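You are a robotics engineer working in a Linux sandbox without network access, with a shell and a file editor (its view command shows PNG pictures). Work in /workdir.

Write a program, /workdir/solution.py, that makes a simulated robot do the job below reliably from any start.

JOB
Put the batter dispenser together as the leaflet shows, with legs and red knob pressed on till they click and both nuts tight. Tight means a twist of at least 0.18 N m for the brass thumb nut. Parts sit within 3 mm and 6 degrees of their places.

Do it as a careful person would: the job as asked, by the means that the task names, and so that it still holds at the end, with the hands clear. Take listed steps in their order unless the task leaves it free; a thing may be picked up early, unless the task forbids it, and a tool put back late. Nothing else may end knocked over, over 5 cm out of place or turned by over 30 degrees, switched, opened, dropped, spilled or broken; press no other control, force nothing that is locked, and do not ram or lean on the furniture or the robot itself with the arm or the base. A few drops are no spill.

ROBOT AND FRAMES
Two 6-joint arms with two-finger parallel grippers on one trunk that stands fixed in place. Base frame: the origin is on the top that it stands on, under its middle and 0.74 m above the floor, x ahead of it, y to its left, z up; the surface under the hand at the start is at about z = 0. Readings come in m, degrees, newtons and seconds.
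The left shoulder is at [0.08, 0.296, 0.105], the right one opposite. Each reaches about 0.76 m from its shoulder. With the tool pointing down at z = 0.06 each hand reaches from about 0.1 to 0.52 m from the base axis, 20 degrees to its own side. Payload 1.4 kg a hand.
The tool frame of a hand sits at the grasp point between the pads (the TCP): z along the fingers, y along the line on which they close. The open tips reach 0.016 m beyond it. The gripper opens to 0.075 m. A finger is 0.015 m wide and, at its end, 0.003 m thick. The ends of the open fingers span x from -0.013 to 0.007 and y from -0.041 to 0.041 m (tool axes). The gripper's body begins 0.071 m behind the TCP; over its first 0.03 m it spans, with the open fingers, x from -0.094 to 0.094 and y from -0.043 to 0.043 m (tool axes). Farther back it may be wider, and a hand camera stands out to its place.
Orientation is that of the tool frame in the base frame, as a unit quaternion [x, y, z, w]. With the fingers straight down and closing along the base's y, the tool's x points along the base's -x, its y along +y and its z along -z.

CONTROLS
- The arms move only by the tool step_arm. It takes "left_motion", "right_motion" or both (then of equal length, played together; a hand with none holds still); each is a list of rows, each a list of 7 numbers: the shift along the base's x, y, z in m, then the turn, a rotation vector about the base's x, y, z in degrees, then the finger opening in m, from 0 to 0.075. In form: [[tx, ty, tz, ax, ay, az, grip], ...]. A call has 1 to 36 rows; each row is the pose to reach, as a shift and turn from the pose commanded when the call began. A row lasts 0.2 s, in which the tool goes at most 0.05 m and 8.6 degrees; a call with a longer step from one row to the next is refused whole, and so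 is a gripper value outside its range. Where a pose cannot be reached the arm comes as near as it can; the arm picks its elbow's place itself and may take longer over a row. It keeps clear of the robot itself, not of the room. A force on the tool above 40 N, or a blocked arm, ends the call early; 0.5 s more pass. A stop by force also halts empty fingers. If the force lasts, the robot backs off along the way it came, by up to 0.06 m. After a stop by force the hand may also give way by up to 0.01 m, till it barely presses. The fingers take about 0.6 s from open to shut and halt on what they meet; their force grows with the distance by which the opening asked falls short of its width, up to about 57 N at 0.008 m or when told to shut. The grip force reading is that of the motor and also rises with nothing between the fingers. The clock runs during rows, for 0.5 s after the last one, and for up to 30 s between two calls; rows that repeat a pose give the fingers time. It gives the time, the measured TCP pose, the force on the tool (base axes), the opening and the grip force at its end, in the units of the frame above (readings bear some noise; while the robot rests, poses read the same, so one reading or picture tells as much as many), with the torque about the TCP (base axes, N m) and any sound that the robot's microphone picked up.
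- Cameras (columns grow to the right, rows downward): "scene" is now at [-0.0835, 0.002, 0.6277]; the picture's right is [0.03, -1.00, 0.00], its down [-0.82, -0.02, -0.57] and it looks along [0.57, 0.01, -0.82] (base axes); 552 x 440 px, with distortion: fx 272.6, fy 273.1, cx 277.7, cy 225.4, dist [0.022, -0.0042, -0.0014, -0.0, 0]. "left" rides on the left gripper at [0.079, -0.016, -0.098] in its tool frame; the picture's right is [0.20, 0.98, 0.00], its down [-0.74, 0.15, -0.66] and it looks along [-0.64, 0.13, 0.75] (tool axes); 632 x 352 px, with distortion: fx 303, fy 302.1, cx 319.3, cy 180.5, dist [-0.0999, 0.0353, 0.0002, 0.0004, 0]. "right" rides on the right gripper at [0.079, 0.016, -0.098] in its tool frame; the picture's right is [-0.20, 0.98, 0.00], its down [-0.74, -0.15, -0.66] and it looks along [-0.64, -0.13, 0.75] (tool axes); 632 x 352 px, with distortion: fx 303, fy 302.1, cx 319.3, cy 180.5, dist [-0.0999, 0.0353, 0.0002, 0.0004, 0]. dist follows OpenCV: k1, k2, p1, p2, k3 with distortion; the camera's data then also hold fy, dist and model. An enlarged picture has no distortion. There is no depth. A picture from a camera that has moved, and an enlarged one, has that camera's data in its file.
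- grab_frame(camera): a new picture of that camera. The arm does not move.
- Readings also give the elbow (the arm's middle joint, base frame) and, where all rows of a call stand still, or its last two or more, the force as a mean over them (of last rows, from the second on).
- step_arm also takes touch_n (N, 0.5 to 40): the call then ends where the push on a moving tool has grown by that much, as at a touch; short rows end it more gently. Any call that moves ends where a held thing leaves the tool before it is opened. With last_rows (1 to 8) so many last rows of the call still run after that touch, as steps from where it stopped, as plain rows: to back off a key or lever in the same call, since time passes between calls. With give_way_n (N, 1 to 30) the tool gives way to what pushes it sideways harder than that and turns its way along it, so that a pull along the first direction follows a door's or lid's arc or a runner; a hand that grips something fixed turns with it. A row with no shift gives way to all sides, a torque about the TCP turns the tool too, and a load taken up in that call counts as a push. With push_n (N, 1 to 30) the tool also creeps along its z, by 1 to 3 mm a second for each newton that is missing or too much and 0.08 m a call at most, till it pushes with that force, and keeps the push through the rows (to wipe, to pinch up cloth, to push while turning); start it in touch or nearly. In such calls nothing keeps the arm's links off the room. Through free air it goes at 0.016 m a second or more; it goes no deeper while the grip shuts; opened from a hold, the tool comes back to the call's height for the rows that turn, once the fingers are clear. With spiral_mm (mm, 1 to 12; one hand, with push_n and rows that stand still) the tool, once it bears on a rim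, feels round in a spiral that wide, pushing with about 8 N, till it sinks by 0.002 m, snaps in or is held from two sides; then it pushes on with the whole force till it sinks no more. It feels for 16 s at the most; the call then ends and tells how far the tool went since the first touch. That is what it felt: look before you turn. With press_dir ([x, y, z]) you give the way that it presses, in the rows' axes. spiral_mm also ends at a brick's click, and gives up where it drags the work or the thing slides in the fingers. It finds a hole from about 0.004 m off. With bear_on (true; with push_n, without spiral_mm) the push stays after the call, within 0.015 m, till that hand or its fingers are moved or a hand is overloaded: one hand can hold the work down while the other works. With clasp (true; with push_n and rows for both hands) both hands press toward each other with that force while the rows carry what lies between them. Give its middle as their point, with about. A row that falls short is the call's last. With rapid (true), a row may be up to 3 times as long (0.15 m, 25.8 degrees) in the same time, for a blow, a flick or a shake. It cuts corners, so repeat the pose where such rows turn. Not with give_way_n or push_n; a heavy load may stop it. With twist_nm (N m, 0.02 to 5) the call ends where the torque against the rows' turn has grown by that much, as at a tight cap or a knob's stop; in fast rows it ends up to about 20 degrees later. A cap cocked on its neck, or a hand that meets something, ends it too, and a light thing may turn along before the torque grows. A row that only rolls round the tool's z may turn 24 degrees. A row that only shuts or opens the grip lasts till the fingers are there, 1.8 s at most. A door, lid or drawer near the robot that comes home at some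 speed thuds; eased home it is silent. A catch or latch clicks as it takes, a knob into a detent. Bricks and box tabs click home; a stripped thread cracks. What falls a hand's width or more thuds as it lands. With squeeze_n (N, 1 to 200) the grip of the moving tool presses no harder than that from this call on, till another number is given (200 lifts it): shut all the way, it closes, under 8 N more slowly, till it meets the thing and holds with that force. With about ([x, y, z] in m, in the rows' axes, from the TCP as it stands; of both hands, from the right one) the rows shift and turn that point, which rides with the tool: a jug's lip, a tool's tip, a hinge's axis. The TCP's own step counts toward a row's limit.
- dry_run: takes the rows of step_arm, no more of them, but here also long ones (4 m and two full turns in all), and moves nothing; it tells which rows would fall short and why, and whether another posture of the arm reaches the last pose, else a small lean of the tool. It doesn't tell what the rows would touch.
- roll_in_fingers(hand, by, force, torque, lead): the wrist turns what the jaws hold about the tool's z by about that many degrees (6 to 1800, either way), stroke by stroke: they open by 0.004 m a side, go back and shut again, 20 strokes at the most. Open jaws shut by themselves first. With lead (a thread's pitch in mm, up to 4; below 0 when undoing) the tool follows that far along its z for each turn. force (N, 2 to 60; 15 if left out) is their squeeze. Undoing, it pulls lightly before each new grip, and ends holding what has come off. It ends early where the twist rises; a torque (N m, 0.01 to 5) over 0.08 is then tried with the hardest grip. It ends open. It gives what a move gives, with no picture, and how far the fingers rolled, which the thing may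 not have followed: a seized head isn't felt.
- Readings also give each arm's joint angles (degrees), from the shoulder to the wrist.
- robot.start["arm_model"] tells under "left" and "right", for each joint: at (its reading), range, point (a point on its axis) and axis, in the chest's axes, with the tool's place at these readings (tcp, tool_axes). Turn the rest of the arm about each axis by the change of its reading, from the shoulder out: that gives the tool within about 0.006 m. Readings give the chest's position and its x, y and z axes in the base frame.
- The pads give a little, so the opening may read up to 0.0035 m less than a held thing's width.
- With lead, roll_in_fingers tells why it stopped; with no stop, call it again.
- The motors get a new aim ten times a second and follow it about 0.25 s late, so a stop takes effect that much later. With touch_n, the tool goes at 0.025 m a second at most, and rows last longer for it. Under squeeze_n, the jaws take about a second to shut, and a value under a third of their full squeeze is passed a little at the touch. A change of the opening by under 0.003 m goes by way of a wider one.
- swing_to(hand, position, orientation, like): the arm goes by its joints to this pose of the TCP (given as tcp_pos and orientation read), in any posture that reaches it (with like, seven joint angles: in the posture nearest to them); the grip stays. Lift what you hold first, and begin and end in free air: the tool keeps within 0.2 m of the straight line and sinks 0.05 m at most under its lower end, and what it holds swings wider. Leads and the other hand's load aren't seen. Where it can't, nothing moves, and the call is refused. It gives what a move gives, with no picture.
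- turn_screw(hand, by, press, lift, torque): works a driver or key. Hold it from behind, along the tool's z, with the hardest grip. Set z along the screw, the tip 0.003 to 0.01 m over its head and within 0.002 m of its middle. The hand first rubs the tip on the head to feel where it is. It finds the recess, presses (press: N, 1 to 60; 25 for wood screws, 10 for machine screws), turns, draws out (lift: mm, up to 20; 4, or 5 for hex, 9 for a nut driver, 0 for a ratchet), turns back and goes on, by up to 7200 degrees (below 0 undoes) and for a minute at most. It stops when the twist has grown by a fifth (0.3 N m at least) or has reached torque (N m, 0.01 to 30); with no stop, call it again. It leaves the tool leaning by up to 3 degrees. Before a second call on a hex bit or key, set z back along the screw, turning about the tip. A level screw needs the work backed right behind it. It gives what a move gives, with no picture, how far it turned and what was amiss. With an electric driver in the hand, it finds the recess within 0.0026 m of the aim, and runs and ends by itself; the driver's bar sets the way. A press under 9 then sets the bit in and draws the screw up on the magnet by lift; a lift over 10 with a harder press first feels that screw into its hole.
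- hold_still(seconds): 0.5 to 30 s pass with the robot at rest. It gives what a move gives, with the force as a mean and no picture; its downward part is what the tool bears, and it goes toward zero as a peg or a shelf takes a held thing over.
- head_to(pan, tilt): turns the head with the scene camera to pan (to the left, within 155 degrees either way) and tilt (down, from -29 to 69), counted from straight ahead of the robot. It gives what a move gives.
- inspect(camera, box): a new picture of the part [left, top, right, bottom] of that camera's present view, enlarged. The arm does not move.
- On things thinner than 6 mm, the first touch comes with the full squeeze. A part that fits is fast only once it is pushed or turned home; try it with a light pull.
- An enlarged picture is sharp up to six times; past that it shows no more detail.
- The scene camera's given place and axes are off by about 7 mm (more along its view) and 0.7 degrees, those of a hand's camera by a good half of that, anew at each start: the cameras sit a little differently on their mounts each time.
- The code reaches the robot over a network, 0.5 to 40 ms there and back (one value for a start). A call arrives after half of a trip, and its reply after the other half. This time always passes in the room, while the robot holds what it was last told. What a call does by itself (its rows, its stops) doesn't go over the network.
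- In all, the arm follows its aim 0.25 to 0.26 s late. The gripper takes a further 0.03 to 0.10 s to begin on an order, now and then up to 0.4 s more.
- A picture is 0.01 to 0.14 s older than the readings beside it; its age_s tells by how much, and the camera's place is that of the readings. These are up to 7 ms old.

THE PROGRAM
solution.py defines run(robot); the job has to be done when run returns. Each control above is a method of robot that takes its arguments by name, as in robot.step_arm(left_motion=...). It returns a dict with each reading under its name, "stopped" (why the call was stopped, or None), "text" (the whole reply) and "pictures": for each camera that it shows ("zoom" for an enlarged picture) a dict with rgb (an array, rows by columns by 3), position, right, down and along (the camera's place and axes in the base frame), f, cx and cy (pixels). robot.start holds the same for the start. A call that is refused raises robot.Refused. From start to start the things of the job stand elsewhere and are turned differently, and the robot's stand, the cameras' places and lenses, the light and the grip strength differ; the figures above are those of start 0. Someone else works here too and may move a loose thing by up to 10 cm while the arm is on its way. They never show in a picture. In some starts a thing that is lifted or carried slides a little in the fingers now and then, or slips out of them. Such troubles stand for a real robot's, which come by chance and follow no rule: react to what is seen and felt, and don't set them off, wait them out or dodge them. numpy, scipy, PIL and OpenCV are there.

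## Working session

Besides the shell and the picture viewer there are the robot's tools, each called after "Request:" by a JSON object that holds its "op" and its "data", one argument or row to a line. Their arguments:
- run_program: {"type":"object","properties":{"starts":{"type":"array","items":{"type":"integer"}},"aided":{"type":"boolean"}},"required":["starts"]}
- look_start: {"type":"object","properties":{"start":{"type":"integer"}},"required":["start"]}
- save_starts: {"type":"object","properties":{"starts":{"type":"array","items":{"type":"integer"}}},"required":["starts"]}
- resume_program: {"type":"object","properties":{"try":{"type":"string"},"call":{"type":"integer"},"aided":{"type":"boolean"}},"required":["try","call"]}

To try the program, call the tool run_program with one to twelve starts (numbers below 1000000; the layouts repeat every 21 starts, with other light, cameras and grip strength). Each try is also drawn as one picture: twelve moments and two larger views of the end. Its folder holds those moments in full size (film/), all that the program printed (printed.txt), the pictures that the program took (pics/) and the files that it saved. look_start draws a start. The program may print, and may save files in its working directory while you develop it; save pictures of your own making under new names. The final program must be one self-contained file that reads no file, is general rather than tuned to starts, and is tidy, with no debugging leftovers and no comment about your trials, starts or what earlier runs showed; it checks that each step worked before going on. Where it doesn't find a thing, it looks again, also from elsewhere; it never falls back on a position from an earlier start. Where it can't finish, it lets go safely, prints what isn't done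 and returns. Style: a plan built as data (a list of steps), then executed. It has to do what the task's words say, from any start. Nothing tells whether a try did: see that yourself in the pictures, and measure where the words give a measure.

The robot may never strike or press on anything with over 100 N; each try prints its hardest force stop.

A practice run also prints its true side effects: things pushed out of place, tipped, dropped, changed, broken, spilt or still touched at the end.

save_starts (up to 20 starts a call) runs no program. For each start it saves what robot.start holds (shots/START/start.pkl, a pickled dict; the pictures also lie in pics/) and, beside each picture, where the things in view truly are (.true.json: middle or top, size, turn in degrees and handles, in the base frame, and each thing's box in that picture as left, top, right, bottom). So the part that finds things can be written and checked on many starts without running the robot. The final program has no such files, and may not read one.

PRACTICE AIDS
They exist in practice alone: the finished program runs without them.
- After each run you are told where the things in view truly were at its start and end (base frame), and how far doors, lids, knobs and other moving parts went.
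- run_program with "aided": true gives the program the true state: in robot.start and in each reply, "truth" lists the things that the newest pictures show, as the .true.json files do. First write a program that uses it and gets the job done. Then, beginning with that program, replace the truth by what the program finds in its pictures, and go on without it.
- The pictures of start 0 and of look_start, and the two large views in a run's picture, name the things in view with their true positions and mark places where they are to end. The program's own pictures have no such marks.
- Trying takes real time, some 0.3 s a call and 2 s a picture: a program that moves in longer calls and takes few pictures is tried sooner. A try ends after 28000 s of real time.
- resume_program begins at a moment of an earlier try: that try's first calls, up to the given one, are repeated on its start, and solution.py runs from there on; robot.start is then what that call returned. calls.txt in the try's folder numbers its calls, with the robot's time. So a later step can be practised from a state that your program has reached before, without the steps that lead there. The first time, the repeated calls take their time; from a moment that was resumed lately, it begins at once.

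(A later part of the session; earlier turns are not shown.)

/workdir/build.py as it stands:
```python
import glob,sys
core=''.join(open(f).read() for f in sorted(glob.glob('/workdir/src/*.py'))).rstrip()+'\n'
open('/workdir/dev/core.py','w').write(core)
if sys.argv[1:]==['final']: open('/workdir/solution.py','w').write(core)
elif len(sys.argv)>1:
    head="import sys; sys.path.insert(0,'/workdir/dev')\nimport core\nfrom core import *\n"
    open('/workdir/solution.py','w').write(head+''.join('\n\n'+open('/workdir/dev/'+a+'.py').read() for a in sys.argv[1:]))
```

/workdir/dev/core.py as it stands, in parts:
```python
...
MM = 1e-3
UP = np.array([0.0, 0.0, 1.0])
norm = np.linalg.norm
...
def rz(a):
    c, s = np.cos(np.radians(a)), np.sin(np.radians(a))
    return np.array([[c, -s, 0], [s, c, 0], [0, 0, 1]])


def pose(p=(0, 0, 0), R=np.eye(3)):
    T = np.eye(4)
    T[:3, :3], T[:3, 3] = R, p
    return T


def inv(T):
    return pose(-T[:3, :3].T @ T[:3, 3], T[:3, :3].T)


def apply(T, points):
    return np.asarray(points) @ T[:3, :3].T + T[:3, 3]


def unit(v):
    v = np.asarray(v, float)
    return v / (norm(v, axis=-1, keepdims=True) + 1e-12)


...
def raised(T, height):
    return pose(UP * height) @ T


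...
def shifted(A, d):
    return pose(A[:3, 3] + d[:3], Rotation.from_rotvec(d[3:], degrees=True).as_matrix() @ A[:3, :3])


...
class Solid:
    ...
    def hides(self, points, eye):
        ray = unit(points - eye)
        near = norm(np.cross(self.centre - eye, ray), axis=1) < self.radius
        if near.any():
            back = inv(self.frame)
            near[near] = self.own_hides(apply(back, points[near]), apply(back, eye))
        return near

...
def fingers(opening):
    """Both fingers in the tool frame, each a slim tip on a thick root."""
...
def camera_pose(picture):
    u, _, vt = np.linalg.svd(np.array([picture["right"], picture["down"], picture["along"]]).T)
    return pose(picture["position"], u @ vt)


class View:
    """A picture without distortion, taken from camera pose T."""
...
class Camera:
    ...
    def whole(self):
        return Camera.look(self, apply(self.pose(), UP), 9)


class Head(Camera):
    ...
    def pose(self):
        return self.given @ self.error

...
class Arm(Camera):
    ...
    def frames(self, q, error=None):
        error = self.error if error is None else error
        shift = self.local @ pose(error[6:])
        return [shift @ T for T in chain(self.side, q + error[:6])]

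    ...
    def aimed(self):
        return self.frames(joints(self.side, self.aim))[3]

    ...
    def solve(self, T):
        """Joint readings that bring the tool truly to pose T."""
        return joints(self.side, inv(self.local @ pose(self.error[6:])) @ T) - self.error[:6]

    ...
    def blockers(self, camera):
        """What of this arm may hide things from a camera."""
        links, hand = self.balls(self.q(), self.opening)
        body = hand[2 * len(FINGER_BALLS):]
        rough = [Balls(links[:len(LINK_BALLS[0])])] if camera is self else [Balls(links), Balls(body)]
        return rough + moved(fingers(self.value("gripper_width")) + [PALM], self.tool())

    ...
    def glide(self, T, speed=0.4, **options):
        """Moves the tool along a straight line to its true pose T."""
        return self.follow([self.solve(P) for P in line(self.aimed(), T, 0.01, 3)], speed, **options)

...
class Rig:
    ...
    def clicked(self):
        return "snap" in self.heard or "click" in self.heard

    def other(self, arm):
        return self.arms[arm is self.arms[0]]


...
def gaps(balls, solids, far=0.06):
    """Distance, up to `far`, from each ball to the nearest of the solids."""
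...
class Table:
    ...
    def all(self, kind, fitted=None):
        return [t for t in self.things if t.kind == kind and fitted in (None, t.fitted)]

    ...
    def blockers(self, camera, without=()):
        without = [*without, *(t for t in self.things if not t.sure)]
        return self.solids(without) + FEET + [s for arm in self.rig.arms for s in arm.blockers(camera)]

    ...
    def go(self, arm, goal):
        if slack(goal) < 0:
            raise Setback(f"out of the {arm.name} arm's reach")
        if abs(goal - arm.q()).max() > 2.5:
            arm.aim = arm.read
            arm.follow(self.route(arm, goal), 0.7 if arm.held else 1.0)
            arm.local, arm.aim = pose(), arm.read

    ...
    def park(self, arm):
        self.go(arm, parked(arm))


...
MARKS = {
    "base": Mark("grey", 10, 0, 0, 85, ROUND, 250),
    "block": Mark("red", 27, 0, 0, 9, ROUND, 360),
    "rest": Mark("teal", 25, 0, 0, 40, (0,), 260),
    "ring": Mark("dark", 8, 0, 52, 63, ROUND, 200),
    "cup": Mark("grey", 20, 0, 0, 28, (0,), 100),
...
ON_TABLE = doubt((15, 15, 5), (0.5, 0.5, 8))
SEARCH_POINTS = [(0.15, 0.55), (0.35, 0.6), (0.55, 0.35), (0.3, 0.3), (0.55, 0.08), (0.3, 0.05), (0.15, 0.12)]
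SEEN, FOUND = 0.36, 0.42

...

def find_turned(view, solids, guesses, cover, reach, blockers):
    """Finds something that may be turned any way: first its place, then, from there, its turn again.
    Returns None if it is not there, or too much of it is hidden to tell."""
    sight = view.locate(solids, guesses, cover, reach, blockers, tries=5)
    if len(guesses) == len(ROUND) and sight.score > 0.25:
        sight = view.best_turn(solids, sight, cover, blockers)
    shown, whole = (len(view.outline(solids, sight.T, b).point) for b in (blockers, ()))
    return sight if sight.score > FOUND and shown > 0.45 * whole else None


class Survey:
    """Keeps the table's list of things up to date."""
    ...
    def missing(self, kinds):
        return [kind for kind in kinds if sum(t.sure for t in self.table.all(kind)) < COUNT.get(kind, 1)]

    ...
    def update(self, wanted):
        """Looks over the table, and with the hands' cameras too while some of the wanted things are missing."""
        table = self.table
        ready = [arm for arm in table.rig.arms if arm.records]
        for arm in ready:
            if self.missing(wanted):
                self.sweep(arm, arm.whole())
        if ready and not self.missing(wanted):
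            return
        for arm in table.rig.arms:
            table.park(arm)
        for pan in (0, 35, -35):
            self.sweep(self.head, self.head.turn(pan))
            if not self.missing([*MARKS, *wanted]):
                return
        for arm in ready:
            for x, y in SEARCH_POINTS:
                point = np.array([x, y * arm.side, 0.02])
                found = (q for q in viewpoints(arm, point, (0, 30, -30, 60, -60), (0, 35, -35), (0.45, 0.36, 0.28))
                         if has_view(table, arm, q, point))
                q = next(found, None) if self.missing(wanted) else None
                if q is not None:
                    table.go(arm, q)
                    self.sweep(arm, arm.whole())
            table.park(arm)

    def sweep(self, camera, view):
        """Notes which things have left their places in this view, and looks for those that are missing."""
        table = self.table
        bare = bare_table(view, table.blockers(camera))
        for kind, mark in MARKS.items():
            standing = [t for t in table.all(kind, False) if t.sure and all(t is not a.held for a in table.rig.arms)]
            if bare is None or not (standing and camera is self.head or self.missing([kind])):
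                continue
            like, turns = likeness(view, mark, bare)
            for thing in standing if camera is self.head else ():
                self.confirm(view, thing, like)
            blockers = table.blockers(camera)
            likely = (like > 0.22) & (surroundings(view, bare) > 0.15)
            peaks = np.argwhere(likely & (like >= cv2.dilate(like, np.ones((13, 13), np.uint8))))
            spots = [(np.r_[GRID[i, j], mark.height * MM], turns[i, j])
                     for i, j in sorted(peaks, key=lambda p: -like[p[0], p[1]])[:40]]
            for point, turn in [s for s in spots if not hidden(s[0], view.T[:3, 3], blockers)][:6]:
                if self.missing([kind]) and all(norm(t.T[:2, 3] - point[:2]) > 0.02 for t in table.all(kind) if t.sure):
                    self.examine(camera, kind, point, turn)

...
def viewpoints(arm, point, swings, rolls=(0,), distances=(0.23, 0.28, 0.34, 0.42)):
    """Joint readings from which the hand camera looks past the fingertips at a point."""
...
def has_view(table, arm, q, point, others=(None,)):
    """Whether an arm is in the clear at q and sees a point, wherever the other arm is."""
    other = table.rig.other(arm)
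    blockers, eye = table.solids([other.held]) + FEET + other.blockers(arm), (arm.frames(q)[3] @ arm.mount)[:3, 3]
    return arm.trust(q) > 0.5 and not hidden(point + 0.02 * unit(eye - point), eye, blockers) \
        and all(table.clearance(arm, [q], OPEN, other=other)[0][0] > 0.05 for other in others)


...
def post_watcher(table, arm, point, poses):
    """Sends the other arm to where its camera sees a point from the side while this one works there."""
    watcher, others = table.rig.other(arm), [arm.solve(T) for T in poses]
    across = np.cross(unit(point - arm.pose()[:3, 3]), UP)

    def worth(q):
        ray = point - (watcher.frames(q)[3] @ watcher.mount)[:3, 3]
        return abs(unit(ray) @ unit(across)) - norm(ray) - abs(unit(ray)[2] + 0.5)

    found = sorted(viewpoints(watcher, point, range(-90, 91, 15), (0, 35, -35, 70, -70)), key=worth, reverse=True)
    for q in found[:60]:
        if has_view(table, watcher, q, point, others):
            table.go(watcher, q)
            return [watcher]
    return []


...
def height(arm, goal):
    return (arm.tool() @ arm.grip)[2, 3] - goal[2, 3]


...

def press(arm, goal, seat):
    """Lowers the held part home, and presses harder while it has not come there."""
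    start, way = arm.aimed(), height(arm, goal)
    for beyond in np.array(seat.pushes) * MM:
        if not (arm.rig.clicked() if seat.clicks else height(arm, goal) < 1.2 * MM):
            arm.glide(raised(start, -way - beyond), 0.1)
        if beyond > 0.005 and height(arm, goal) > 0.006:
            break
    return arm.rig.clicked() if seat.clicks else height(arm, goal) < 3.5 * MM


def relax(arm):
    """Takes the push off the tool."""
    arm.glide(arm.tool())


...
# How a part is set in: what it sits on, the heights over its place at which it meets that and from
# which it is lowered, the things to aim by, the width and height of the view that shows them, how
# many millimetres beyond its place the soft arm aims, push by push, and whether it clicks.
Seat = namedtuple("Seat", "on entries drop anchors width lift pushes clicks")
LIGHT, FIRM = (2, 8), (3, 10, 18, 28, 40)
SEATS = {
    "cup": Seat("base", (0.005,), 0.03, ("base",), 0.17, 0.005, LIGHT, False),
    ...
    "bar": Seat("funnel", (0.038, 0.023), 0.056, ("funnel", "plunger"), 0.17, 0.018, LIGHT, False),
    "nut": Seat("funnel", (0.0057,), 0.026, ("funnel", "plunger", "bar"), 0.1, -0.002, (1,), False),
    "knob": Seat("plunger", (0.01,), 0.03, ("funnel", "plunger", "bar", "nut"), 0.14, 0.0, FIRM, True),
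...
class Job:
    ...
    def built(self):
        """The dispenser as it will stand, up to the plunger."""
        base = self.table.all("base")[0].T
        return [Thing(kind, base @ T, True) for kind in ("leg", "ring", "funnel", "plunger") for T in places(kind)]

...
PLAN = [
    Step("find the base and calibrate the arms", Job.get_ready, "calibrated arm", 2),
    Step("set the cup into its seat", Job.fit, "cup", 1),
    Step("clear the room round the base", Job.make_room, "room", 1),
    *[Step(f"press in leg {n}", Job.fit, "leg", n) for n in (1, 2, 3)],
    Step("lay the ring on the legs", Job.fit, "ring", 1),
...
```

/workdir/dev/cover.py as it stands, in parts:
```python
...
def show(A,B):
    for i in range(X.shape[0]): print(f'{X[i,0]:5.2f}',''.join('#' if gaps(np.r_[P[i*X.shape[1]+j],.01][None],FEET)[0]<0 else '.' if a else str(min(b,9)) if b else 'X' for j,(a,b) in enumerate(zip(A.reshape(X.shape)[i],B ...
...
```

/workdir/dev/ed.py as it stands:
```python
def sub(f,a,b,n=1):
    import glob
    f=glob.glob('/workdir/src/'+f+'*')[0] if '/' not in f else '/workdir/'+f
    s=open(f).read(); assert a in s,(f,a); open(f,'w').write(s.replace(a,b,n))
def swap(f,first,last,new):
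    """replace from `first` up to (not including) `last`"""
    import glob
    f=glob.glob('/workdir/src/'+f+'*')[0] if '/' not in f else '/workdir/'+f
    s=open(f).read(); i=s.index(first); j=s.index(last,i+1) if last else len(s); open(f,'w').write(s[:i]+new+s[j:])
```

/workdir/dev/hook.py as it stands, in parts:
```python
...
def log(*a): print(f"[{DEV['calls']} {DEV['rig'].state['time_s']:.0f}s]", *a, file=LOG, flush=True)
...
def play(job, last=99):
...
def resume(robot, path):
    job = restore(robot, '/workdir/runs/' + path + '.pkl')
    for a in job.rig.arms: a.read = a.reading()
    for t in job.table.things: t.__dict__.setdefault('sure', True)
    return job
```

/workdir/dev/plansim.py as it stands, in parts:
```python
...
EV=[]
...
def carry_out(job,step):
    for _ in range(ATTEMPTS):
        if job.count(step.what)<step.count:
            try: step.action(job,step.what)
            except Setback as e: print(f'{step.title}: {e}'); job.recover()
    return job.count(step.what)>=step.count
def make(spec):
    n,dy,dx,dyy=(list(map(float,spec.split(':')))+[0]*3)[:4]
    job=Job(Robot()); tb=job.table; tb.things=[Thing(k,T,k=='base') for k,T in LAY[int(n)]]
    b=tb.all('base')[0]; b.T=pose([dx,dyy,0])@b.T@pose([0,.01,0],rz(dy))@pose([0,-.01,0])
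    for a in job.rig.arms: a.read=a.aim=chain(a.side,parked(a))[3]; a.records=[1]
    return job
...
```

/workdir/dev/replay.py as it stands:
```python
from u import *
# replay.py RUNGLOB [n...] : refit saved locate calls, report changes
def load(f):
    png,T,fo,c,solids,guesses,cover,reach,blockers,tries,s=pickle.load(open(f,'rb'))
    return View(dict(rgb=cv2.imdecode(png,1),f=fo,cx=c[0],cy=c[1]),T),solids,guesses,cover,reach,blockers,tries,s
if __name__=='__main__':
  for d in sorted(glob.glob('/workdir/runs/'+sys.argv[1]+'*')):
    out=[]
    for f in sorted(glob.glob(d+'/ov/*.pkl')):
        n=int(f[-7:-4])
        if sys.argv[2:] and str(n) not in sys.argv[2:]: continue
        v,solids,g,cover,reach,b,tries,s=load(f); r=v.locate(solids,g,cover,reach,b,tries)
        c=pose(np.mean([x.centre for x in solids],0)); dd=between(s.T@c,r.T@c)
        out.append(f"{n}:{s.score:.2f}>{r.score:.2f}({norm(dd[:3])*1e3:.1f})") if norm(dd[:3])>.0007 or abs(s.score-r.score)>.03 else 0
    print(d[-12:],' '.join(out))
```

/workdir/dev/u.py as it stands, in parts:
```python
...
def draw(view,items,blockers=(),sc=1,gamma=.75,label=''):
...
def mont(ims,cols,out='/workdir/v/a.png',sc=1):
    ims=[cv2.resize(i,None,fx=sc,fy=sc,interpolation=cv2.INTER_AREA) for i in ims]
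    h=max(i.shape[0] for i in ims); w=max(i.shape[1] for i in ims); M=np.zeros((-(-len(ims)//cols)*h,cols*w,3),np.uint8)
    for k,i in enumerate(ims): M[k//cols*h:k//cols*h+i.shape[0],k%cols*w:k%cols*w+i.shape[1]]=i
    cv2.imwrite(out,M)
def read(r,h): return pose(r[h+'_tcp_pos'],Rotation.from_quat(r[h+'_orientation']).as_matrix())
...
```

```bash
cd /workdir/dev && export OMP_NUM_THREADS=1 && sed -n 195,236p ../src/20_shapes.py && python3 - <<'E'
from replay import *
ims=[]
for n in (74,86,94):
    v,solids,g,cover,reach,b,tries,s=load(f'/workdir/runs/034_start63/ov/{n:03d}.pkl')
    ims.append(draw(v,[(solids,s.T)],(),1,label=str(n)))
    ims.append(draw(v,[([copy.copy(x) for x in b[-9:] if hasattr(x,'edges') and x.weight],pose())],(),1))
    print([type(x).__name__ for x in b[-12:]])
mont(ims,2)
E
```

```text
    "nut": [Turned([(3.15, 0.2), (10, 0.2), (10, 3), (12.7, 3), (12.7, 12.8), (3.15, 12.8)])],
    "knob": [Turned([(0, 0), (8.6, 0), (12.7, 3), (14.8, 8), (15, 13), (14.8, 18), (12.9, 22), (8.2, 25), (0, 25)],
                    crease=0)],
    "block": [box((-100, 100), (-28, 28), (0, 22))],
    "rest": [Turned([(54, 0), (64, 0), (64, 3), (58, 3), (58, 74), (54, 74)])],
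    "leaflet": [Hull([(x, y + d, z) for x in (-210, 210) for y, z in ((-96, 1), (52, 265)) for d in (0, 2)]),
                Hull([(x, y, z) for x in (-200, 200) for y, z in ((-85, 0), (96, 0), (58, 250))], weight=0)],
}


def fingers(opening):
    """Both fingers in the tool frame, each a slim tip on a thick root."""
    solids = []
    for side in (1, -1):
        tip, waist, root = ([(x, side * (opening / MM / 2 + y), z) for x, y, z in section] for section in (
            ((6.3, 0, 14.3), (-4.4, 0, 14.2), (6.8, 2.7, 15.2), (-3, 2.7, 14.2)),
            ((6.5, 0, -12.8), (-27.3, 0, -12.8), (6.8, 7.7, -12.8), (-20, 6, -12.8)),
            ((6.9, 0, -58), (-65.6, 0, -58), (6.8, 26.6, -58), (-50, 20, -58))))
        solids += [Hull(tip + waist, dark=True, crease=0), Hull(waist + root, dark=True, crease=0)]
    return solids


PALM = box((-60, 8), (-45, 45), (-110, -63.5), weight=0)


def ball_row(first, last, count):
    return np.linspace(first, last, count) * MM


# Balls that fill the robot's links, each in the frame of its link; the finger's y counts from its pad.
FINGER_BALLS = np.vstack([ball_row((5, 1.6, 13.8, 1.8), (3, 3.8, -13, 4), 6),
                          ball_row((-3, 1.6, 13.4, 1.8), (-23, 3.3, -13, 3.5), 7),
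                          ball_row((-4, 2.5, 2, 2.5), (-10, 3.5, -13, 3.5), 3),
                          ball_row((1, 6, -22, 6.5), (-5, 13, -54, 13), 4),
                          ball_row((-14, 5.5, -22, 5.5), (-29, 12, -54, 12), 4),
                          ball_row((-29, 5, -22, 5), (-54, 11, -54, 11), 4),
                          ball_row((-72, 11, -64, 13), (-84, 11, -68, 12), 2)])
HAND_BALLS = np.vstack([ball_row((-76, y, -84, 20), (-12, y, -84, 20), 4) for y in (-26, 0, 26)]
                       + [ball_row((-44, 0, -112, 31), (-44, 0, -170, 31), 3)])
CAMERA_BALLS = np.vstack([ball_row((79, -16, -98, 13), (88, -18, -109, 14), 2),
                          ball_row((66, -14, -116, 10), (0, -5, -138, 10), 5)])
LINK_BALLS = (ball_row((0, 0, 60, 45), (0, 0, 264, 55), 5),
['Hull', 'Hull', 'Hull', 'Hull', 'Hull', 'Balls', 'Balls', 'Hull', 'Hull', 'Hull', 'Hull', 'Hull']
['Hull', 'Hull', 'Hull', 'Hull', 'Hull', 'Balls', 'Balls', 'Hull', 'Hull', 'Hull', 'Hull', 'Hull']
['Hull', 'Hull', 'Hull', 'Hull', 'Hull', 'Balls', 'Balls', 'Hull', 'Hull', 'Hull', 'Hull', 'Hull']
```

View /workdir/v/a.png

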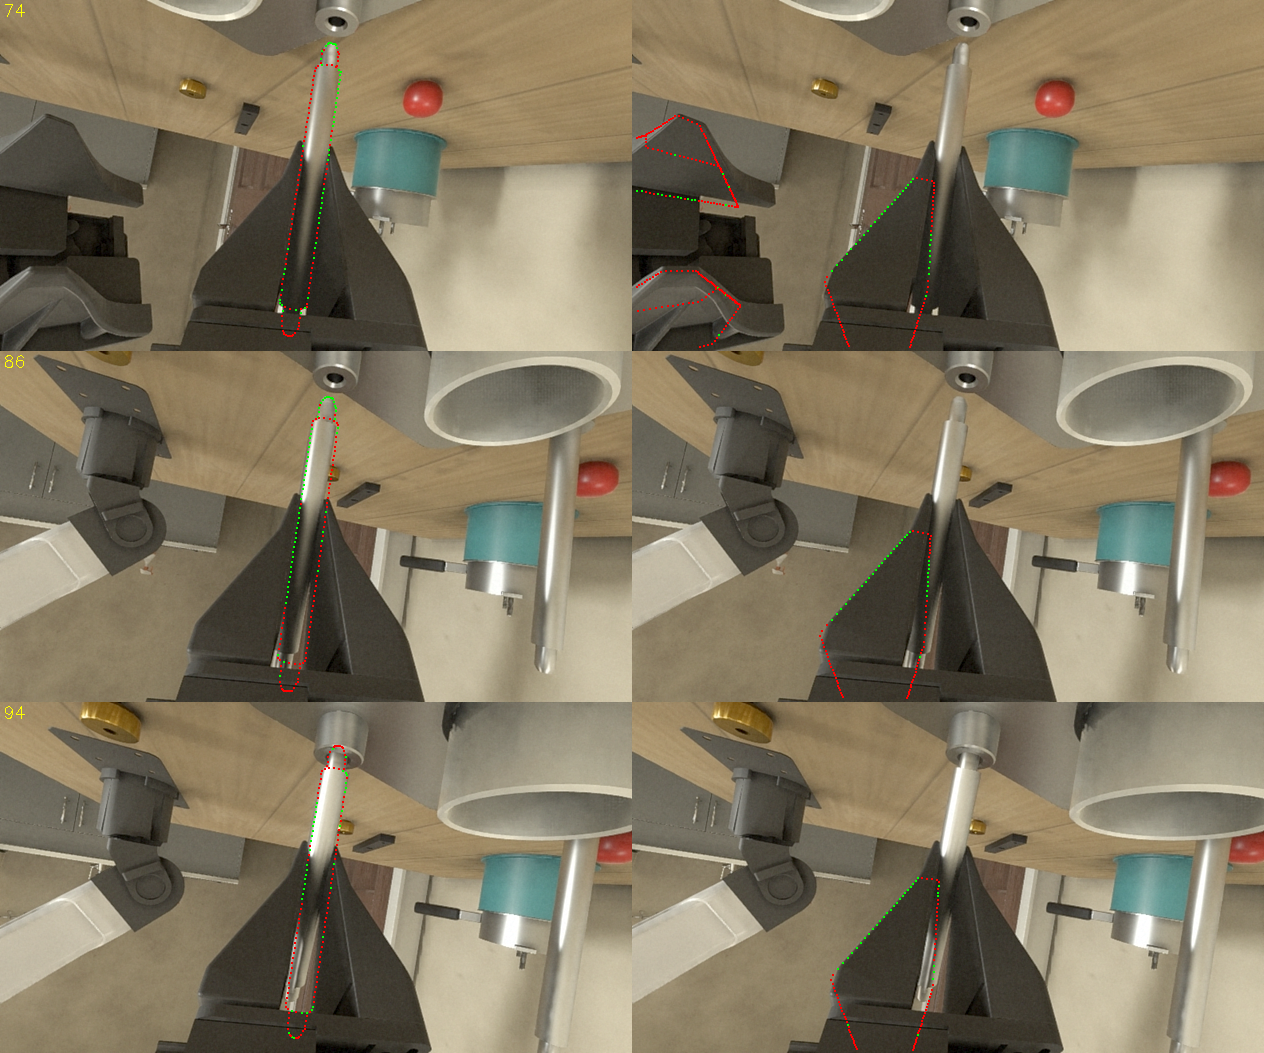

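```bash
cd /workdir && python3 - <<'E'
import glob,re,numpy as np
for f in sorted(glob.glob('runs/03[124]_*/log.txt')):
    step=''
    for l in open(f):
        if 'STEP' in l: step=l.split('STEP')[1].strip()[:22]
        m=re.search(r'measured (\w+).*slid \((.*?)\)',l)
        if m:
            v=np.array(m[2].split(),float)
            if np.linalg.norm(v[3:])>4.5 or m[1]=='False' and '63' not in f: print(f[5:16],step,l.split()[0],m[1],v)
E
cd dev; export OMP_NUM_THREADS=1; cat > wt.py <<'E'
from plansim import *
import core,importlib.util
sp=importlib.util.spec_from_file_location('c2','/workdir/dev/core.py')
def pw(table,arm,point,poses):
    watcher,others=table.rig.other(arm),[arm.solve(T) for T in poses]
    across=np.cross(unit(point-arm.pose()[:3,3]),UP)
    def worth(q):
        ray=point-(watcher.frames(q)[3]@watcher.mount)[:3,3]
        return abs(unit(ray)@unit(across))-norm(ray)-abs(unit(ray)[2]+0.5)
    found=sorted(viewpoints(watcher,point,range(-90,91,15),(0,35,-35,70,-70)),key=worth,reverse=True)
    t0=time.time()
    i=next((i for i,q in enumerate(found) if has_view(table,watcher,q,point,others)),None)
    if i is None or i>=60: EV.append(f"{arm.held.kind if arm.held else '-'}:{i}/{len(found)}"+(f"({worth(found[i]):.2f})" if i else '')+f"{time.time()-t0:.0f}s")
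    return []
core.post_watcher=pw
for spec in sys.argv[1:]:
    job=make(spec); EV.clear()
    with contextlib.redirect_stdout(io.StringIO()):
        for step in PLAN:
            if not carry_out(job,step): break
    print(spec,[e for e in EV if '/' in e],flush=True)
E
nproc; for a in "0 1 2" "4 5 6" "7 8 9" "10 11 12"; do python3 wt.py $a & done; wait
```

```text
031_start12 7 hang the funnel in t [262 True [-6.5 -1.   5.7  0.2 -4.7  0.1]
032_start46 7 hang the funnel in t [330 True [ 0.1  3.7  4.2  2.2 -2.9  3.4]
032_start47 6 lay the ring on the  [232 True [-3.2 -0.   0.8  1.2 -0.2  4.7]
034_start62 6 lay the ring on the  [290 True [-2.9 -0.3  3.   2.  -6.   1.6]
034_start63 4 press in leg 2 [188 True [ 4.2 -0.2 -9.   0.2  5.4 -0.2]
1
4 ['nut:None/00s', '-:None/00s']
7 ['leg:61/357(0.44)1s']
10 ['-:80/130(-0.06)2s']
0 ['leg:83/168(0.10)2s']
5 ['leg:85/354(0.09)2s', 'ring:86/226(0.42)2s', 'bar:None/00s', 'nut:None/271s', '-:None/301s', 'nut:None/00s', '-:None/00s']
11 []
8 ['leg:66/362(0.42)2s']
1 ['leg:92/335(0.07)2s']
6 []
12 ['leg:79/314(0.08)7s', 'ring:None/19512s', 'bar:None/313s']
9 ['leg:77/203(0.29)4s', 'bar:None/816s', 'nut:None/251s']
2 ['leg:280/313(-0.41)15s']
```

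```bash
cd /workdir/dev && python3 - <<'E'
from ed import *
sub('78','for q in found[:60]:','for q in found[:200]:')
swap('80','def press(','def relax(','''def press(arm, goal, seat):
    """Lowers the held part home. While it has not come there, it is pressed harder and rocked about
    its foot, since it may sit askew in the fingers."""
    def home(within):
        return arm.rig.clicked() if seat.clicks else height(arm, goal) < within

    start, way, foot = arm.aimed(), height(arm, goal), pose(goal[:3, 3] + UP * seat.entries[-1])
    for beyond, angle in seat.pushes:
        if not home(1.2 * MM):
            rocked = shifted(foot, np.r_[0, 0, 0, angle * start[:3, 1]]) @ inv(foot)
            arm.glide(rocked @ raised(start, -way - beyond * MM), 0.1)
    return home(3.5 * MM)


''')
sub('90','''# which it is lowered, the things to aim by, the width and height of the view that shows them, how
# many millimetres beyond its place the soft arm aims, push by push, and whether it clicks.
''','''# which it is lowered, the things to aim by, the width and height of the view that shows them, the
# pushes that bring it home, and whether it clicks.
''')
sub('90','''LIGHT, FIRM = (2, 8), (3, 10, 18, 28, 40)
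''','''# For each push, the soft arm aims some millimetres beyond the place and leans by some degrees.
GENTLE, LIGHT = [(1, 0)], [(2, 0), (8, 0)]
FIRM = [(3, 0), (10, 0), (16, 0), (16, 4), (16, -4), (16, 8), (16, -8), (26, 0)]
''')
sub('90','0.1, -0.002, (1,), False)','0.1, -0.002, GENTLE, False)')

sub('70','''SEARCH_POINTS = [(0.15, 0.55), (0.35, 0.6), (0.55, 0.35), (0.3, 0.3), (0.55, 0.08), (0.3, 0.05), (0.15, 0.12)]
''','''NOOKS = np.array(list(product(np.arange(0.02, 0.65, 0.025), np.arange(-0.7, 0.71, 0.025), [0.01])))
''')
sub('70','''def find_turned(''','''def shown(view, points, blockers, far):
    """Which of the points lie in plain view, with some room round them, no farther off than `far`."""
    eye, c = view.T[:3, 3], apply(inv(view.T), points)
    uv = view.pixel(c)
    plain = (c[:, 2] > 0.02) & (norm(c, axis=1) < far) & (uv > 20).all(1) & (uv < view.size - 20).all(1)
    for s, turn in product(blockers, (0, 120, 240)):
        plain[plain] = ~s.hides(points[plain] + 0.012 * rz(turn)[0], eye)
    return plain


def find_turned(''')
swap('70','''        for pan in (0, 35, -35):''','''    def sweep(''','''        nooks = unseen = NOOKS[gaps(np.pad(NOOKS, ((0, 0), (0, 1))), table.blockers(self.head)) > 0.015]
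        for pan in (0, 35, -35):
            view = self.head.turn(pan)
            self.sweep(self.head, view)
            if not self.missing([*MARKS, *wanted]):
                return
            unseen = unseen[~shown(view, unseen, table.blockers(self.head), 1.2)]
        for points, arm in product((unseen, nooks), ready[::-1]):
            self.search(arm, points[points[:, 1] * arm.side > -0.05], wanted)

    def search(self, arm, points, wanted):
        """Takes a hand's camera round until it has seen the points of the table, the largest patches first."""
        table = self.table
        while len(points) and self.missing(wanted):
            apart = norm(points[:, None] - points, axis=2)
            i = (apart < 0.12).sum(1).argmax()
            point, points = points[i], points[apart[i] > 0.04]
            found = viewpoints(arm, point, (0, 40, -40, 80, -80, 120, -120), (0, 35, -35), (0.4, 0.3, 0.23))
            q = next((q for q in found if has_view(table, arm, q, point)), None)
            if q is not None:
                table.go(arm, q)
                view = arm.whole()
                self.sweep(arm, view)
                points = points[~shown(view, points, table.blockers(arm), 0.55)]
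        table.park(arm)

''')
E
cd .. && python3 build.py hook full && python3 tools/names.py; cd dev; export OMP_NUM_THREADS=1; cat > cover2.py <<'E'
from plansim import *
import core,importlib
from cover import show,P,X
job=make(sys.argv[1]); tb=job.table; tb.things=[t for t in tb.things if t.kind in('base','rest','block','leaflet')]+job.built()
class V:
    def __init__(s,cam,T): l=cam.lens; s.T=T; s.f=l['f']; s.centre=np.array([l['cx'],l['cy']]); s.size=cam.size
    pixel=View.pixel
H=job.rig.head; B=np.zeros(len(P),int); A=np.zeros(len(P),bool); N=[]
def turn(pan):
    j=json.load(open(f'/workdir/runs/034_start45/pics/{ {0:798,35:800,-35:802}[pan]}_zoom.json')); return V(H,camera_pose(j))
H.turn=turn
for a in job.rig.arms: a.whole=lambda a=a:V(a,a.pose())
def sweep(s,cam,v):
    global A,B
    if cam is H: A|=shown(v,P,tb.blockers(H),1.2)
    else: B+=shown(v,P,tb.blockers(cam),.55); N.append(cam.name[0])
Survey.sweep=sweep
src=open('/workdir/dev/core.py').read(); import types
m=types.ModuleType('m'); exec(src,m.__dict__)
upd=types.FunctionType(m.Survey.update.__code__,core.__dict__)
_s=Survey.search
def se(s,arm,p,w): t=time.time(); N.clear(); _s(s,arm,p,w); print(arm.name,len(p),len(N),f'{time.time()-t:.0f}s'); show(A,B) if arm.side==1 and len(p)<300 else 0
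Survey.search=se
upd(job.survey,['nut']); show(A*False,B)
E
python3 cover2.py 3
```

```text
unused local step in outline
unused local coarse in best_turn
unused local shift in frames
unused local marks in follow
unused local T in escape
unused local shares in escape
unused local up in escape
unused local back in escape
unused local turns in sweep
unused local blockers in sweep
unused local start in find_fingers
unused local radius in enter
unused local under in goals
unused local base in built
unused local yaws in spots
unused globals ['THREAD', '_', 'run']
unused methods []
long lines [] lines 2177
right 137 8 4s
left 74 5 1s
 0.66 ................1XXXXXXXXXXXXXXXXXXXXXXX........32223..................
 0.64 ................1XXXXXXXXXXXXXXXXXXXXXXX........3322333................
 0.62 .................XXXXXXXXXXXXXXXXXXXXXXX......333332332................
 0.60 .................XXXXXXXXXXXXXXXXXXXXXXX......33333222.................
 0.58 .................XXXXXXXXXXXXXXXXXXXXXXX.....333333212....1224.........
 0.56 .................1XXXXXXXXXXXXXXXXXXXXXX.....333333212...111234........
 0.54 ..................XXXXXXXXXXXXXXXXXXXXX......33333321...11112334.......
 0.52 ............................................X13333321...11XX1234.......
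 0.50 ............................................2XX33332...XXXXXX21........
 0.48 ............................XXXXXXXXXX.....XX..X2333..XX42.XX11........
 0.46 ............................XXXXXXXXXXX.....X..XXX33..X11221X1.........
 0.44 ............................XXXXXXXXXXX........1.XX3..XXX12XX..........
 0.42 ............................XXXXXXXXXXX.....XX.XXX334..XX11X1..........
 0.40 ...................................XXX........23...23..XXXXX...........
 0.38 .............................................X.X.......................
 0.36 .............................................XX........................
 0.34 .............................................X1.......................1
 0.32 2.....................................................................1
 0.30 2....................................................................22
 0.28 22...................................................................22
 0.26 12..................................................................222
 0.24 112.................................................................321
 0.22 111................................................................3322
 0.20 2212...............................................................3312
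 0.18 2222..............................................................32222
 0.16 22222..........XXX...................................111..........22222
 0.14 22223.........XXXXXX...............................111111........111111
 0.12 223333........XXXXXXX.............................2222222........221111
 0.10 3333332......XX###########...................###########22......2222111
 0.08 33333222.....XX###########...................###########22.....23222211
 0.06 33333222...1111###########........XXX........###########2222...23322221
 0.04 33333221X.11111###########.......X###X.......###########12222.123332222
 0.02 233331111111111###########.......#####.......###########122222113333322
-0.00 2222211111111111111X............X#####X............X11X1112222112233332
-0.02 22211112111111111111.............#####.............111X1112222112223333
right 613 19 5s
left 646 14 3s
 0.66 222333333333344431XXXXXXXXXXXXXXXXXXXXXX1233566999878779999997665645777
 0.64 223333334434444731XXXXXXXXXXXXXXXXXXXXXX1135667899978879999998768877778
 0.62 244333344444467861XXXXXXXXXXXXXXXXXXXXXX1256688899978858999999999778787
 0.60 444433354444667881XXXXXXXXXXXXXXXXXXXXXXX366788889998765668899999978787
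 0.58 445444444446666882XXXXXXXXXXXXXXXXXXXXX13668778889997744334679999997888
 0.56 334544433444666994XXXXXXXXXXXXXXXXXXXXX17865878878997653322257999988888
 0.54 443554333444667799XXXXXXXXXXXXXXXXXXXXX35885678778997463222247788989888
 0.52 4444553333445777888654566557775667875656679735678899765322XX24789999887
 0.50 54454443334456668776656666674544488776578774622699989661XXXXX4479998887
 0.48 4545444333333466677667777667XXXXXXXXXX28876XX422699998XX765XX3379998889
 0.46 5564444434223365577777777677XXXXXXXXXXX99985X951238889X22441X3667999999
 0.44 6655444443423235577778877677XXXXXXXXXXX9999965851XX899XXX341X4677899888
 0.42 5676554443431225577667777688XXXXXXXXXXX99999XX9XXX88999XX22X25666688899
 0.40 46777654432221223455457767788688999XXX69999998595687999XXXXX66544678999
 0.38 456777664211222233555555566575699989999999999X5X44469889965455434788999
 0.36 445677775312222112444444565444456679999999987XX444355877887555556777888
 0.34 544588664422222211244555764444557568789999996X4443354577889777767887755
 0.32 65447777543222222134455566556665766787999998776644334557787665786777655
 0.30 55576777544332222223445777557766677999988997668854333455556446887766664
 0.28 44466677544442222221245677667766769999987876656645324445534455998666644
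 0.26 24555566554443332111255556788866699999998974566654323444323467879976444
 0.24 22345555434543322211123445668876678999999876566654324443222467888976543
 0.22 33323454333333222222323334567777878888877765666554434332233344778885545
 0.20 44344333233211232222222333355556788887667765544444443323323444578877745
 0.18 44444443112211223322222233323545677777666666533334323333322444558775554
 0.16 44444433122222222233222232222456655666666555443221112223333333445755444
 0.14 44445543222211222222332122222355555555654544332222122233333232334443333
 0.12 44566654222211112222222222222355555334554433432224442233333334445443333
 0.10 666666543322111###########2223367667655443334###########333333543333222
 0.08 666665543333111###########3455566777776553333###########333333434333322
 0.06 666554343333222###########3344456677776654333###########233333434544443
 0.04 555554332332111###########2333333X###X4233344###########123333345554433
 0.02 455554322222111###########2332112#####1123334###########123334335555533
-0.00 4433432222221111111XX1X111121211X#####XXX133443222XX11X1112334334455553
-0.02 33432223222211111111XXX11122221XX#####XXX122333221X111X1112234334445555
```

```bash
cd /workdir && cat build.py && cat > dev/r.py <<'E'
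def run(robot):
    core.post_watcher = lambda *a: []
    play(resume(robot, '034_start63/s3'), 5)
E
python3 build.py hook r
```

```text
import glob,sys
core=''.join(open(f).read() for f in sorted(glob.glob('/workdir/src/*.py'))).rstrip()+'\n'
open('/workdir/dev/core.py','w').write(core)
if sys.argv[1:]==['final']: open('/workdir/solution.py','w').write(core)
elif len(sys.argv)>1:
    head="import sys; sys.path.insert(0,'/workdir/dev')\nimport core\nfrom core import *\n"
    open('/workdir/solution.py','w').write(head+''.join('\n\n'+open('/workdir/dev/'+a+'.py').read() for a in sys.argv[1:]))
```

Request:
{"op": "resume_program", "data": {
  "try": "034_start63",
  "call": 139,
  "aided": true
}}

```text
start 63: the program ran to its end; ended at 707 s after 253 calls; force stops 0; side effects: none; picture: runs/035_start63/film.png
truly, at the start (base frame, m): dispenser base middle [0.255, -0.029, 0.012], turned -108.0 degrees; drip cup middle [0.282, 0.394, 0.018], turned 159.0 degrees; carrier ring middle [0.257, 0.241, 0.014], turned -72.0 degrees; batter funnel middle [0.52, -0.265, 0.07], turned -127.0 degrees; valve plunger middle [0.435, 0.16, 0.078], turned -81.0 degrees; guide bar middle [0.354, -0.339, 0.005], turned -79.0 degrees; dispenser leg middle [0.412, 0.302, 0.075], turned -81.0 degrees; dispenser leg middle [0.424, 0.25, 0.075], turned -81.0 degrees; dispenser leg middle [0.427, 0.207, 0.075], turned -81.0 degrees; brass thumb nut middle [0.086, -0.142, 0.007], turned 37.0 degrees; brass thumb nut middle [0.274, -0.259, 0.007], turned 61.0 degrees; red plunger knob middle [0.426, -0.09, 0.013], turned 143.0 degrees; drying block middle [0.423, 0.231, 0.011], turned -81.0 degrees; funnel rest middle [0.547, -0.229, 0.038], turned -117.0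 degrees; dispenser leaflet middle [0.614, 0.341, 0.133], turned -93.0 degrees
truly, at the end (base frame, m): dispenser base middle [0.244, -0.002, 0.012], turned -124.0 degrees; drip cup middle [0.235, 0.003, 0.028], turned 65.0 degrees; carrier ring middle [0.257, 0.241, 0.014], turned -72.0 degrees; batter funnel middle [0.52, -0.265, 0.07], turned -127.0 degrees; valve plunger middle [0.435, 0.16, 0.078], turned -80.0 degrees; guide bar middle [0.354, -0.339, 0.005], turned -79.0 degrees; dispenser leg middle [0.294, -0.036, 0.077], turned -114.0 degrees; dispenser leg middle [0.176, -0.032, 0.077], turned -137.0 degrees; dispenser leg middle [0.427, 0.207, 0.075], turned -80.0 degrees; brass thumb nut middle [0.086, -0.142, 0.007], turned 37.0 degrees; brass thumb nut middle [0.274, -0.259, 0.007], turned 61.0 degrees; red plunger knob middle [0.426, -0.09, 0.013], turned 143.0 degrees; drying block middle [0.423, 0.231, 0.011], turned -80.0 degrees; funnel rest middle [0.547, -0.229, 0.038], turned -117.0 degrees
4 the leg doesn't go home
4 the base is not where it was
4 the leg doesn't go home
4 the base is not where it was
DONE
```

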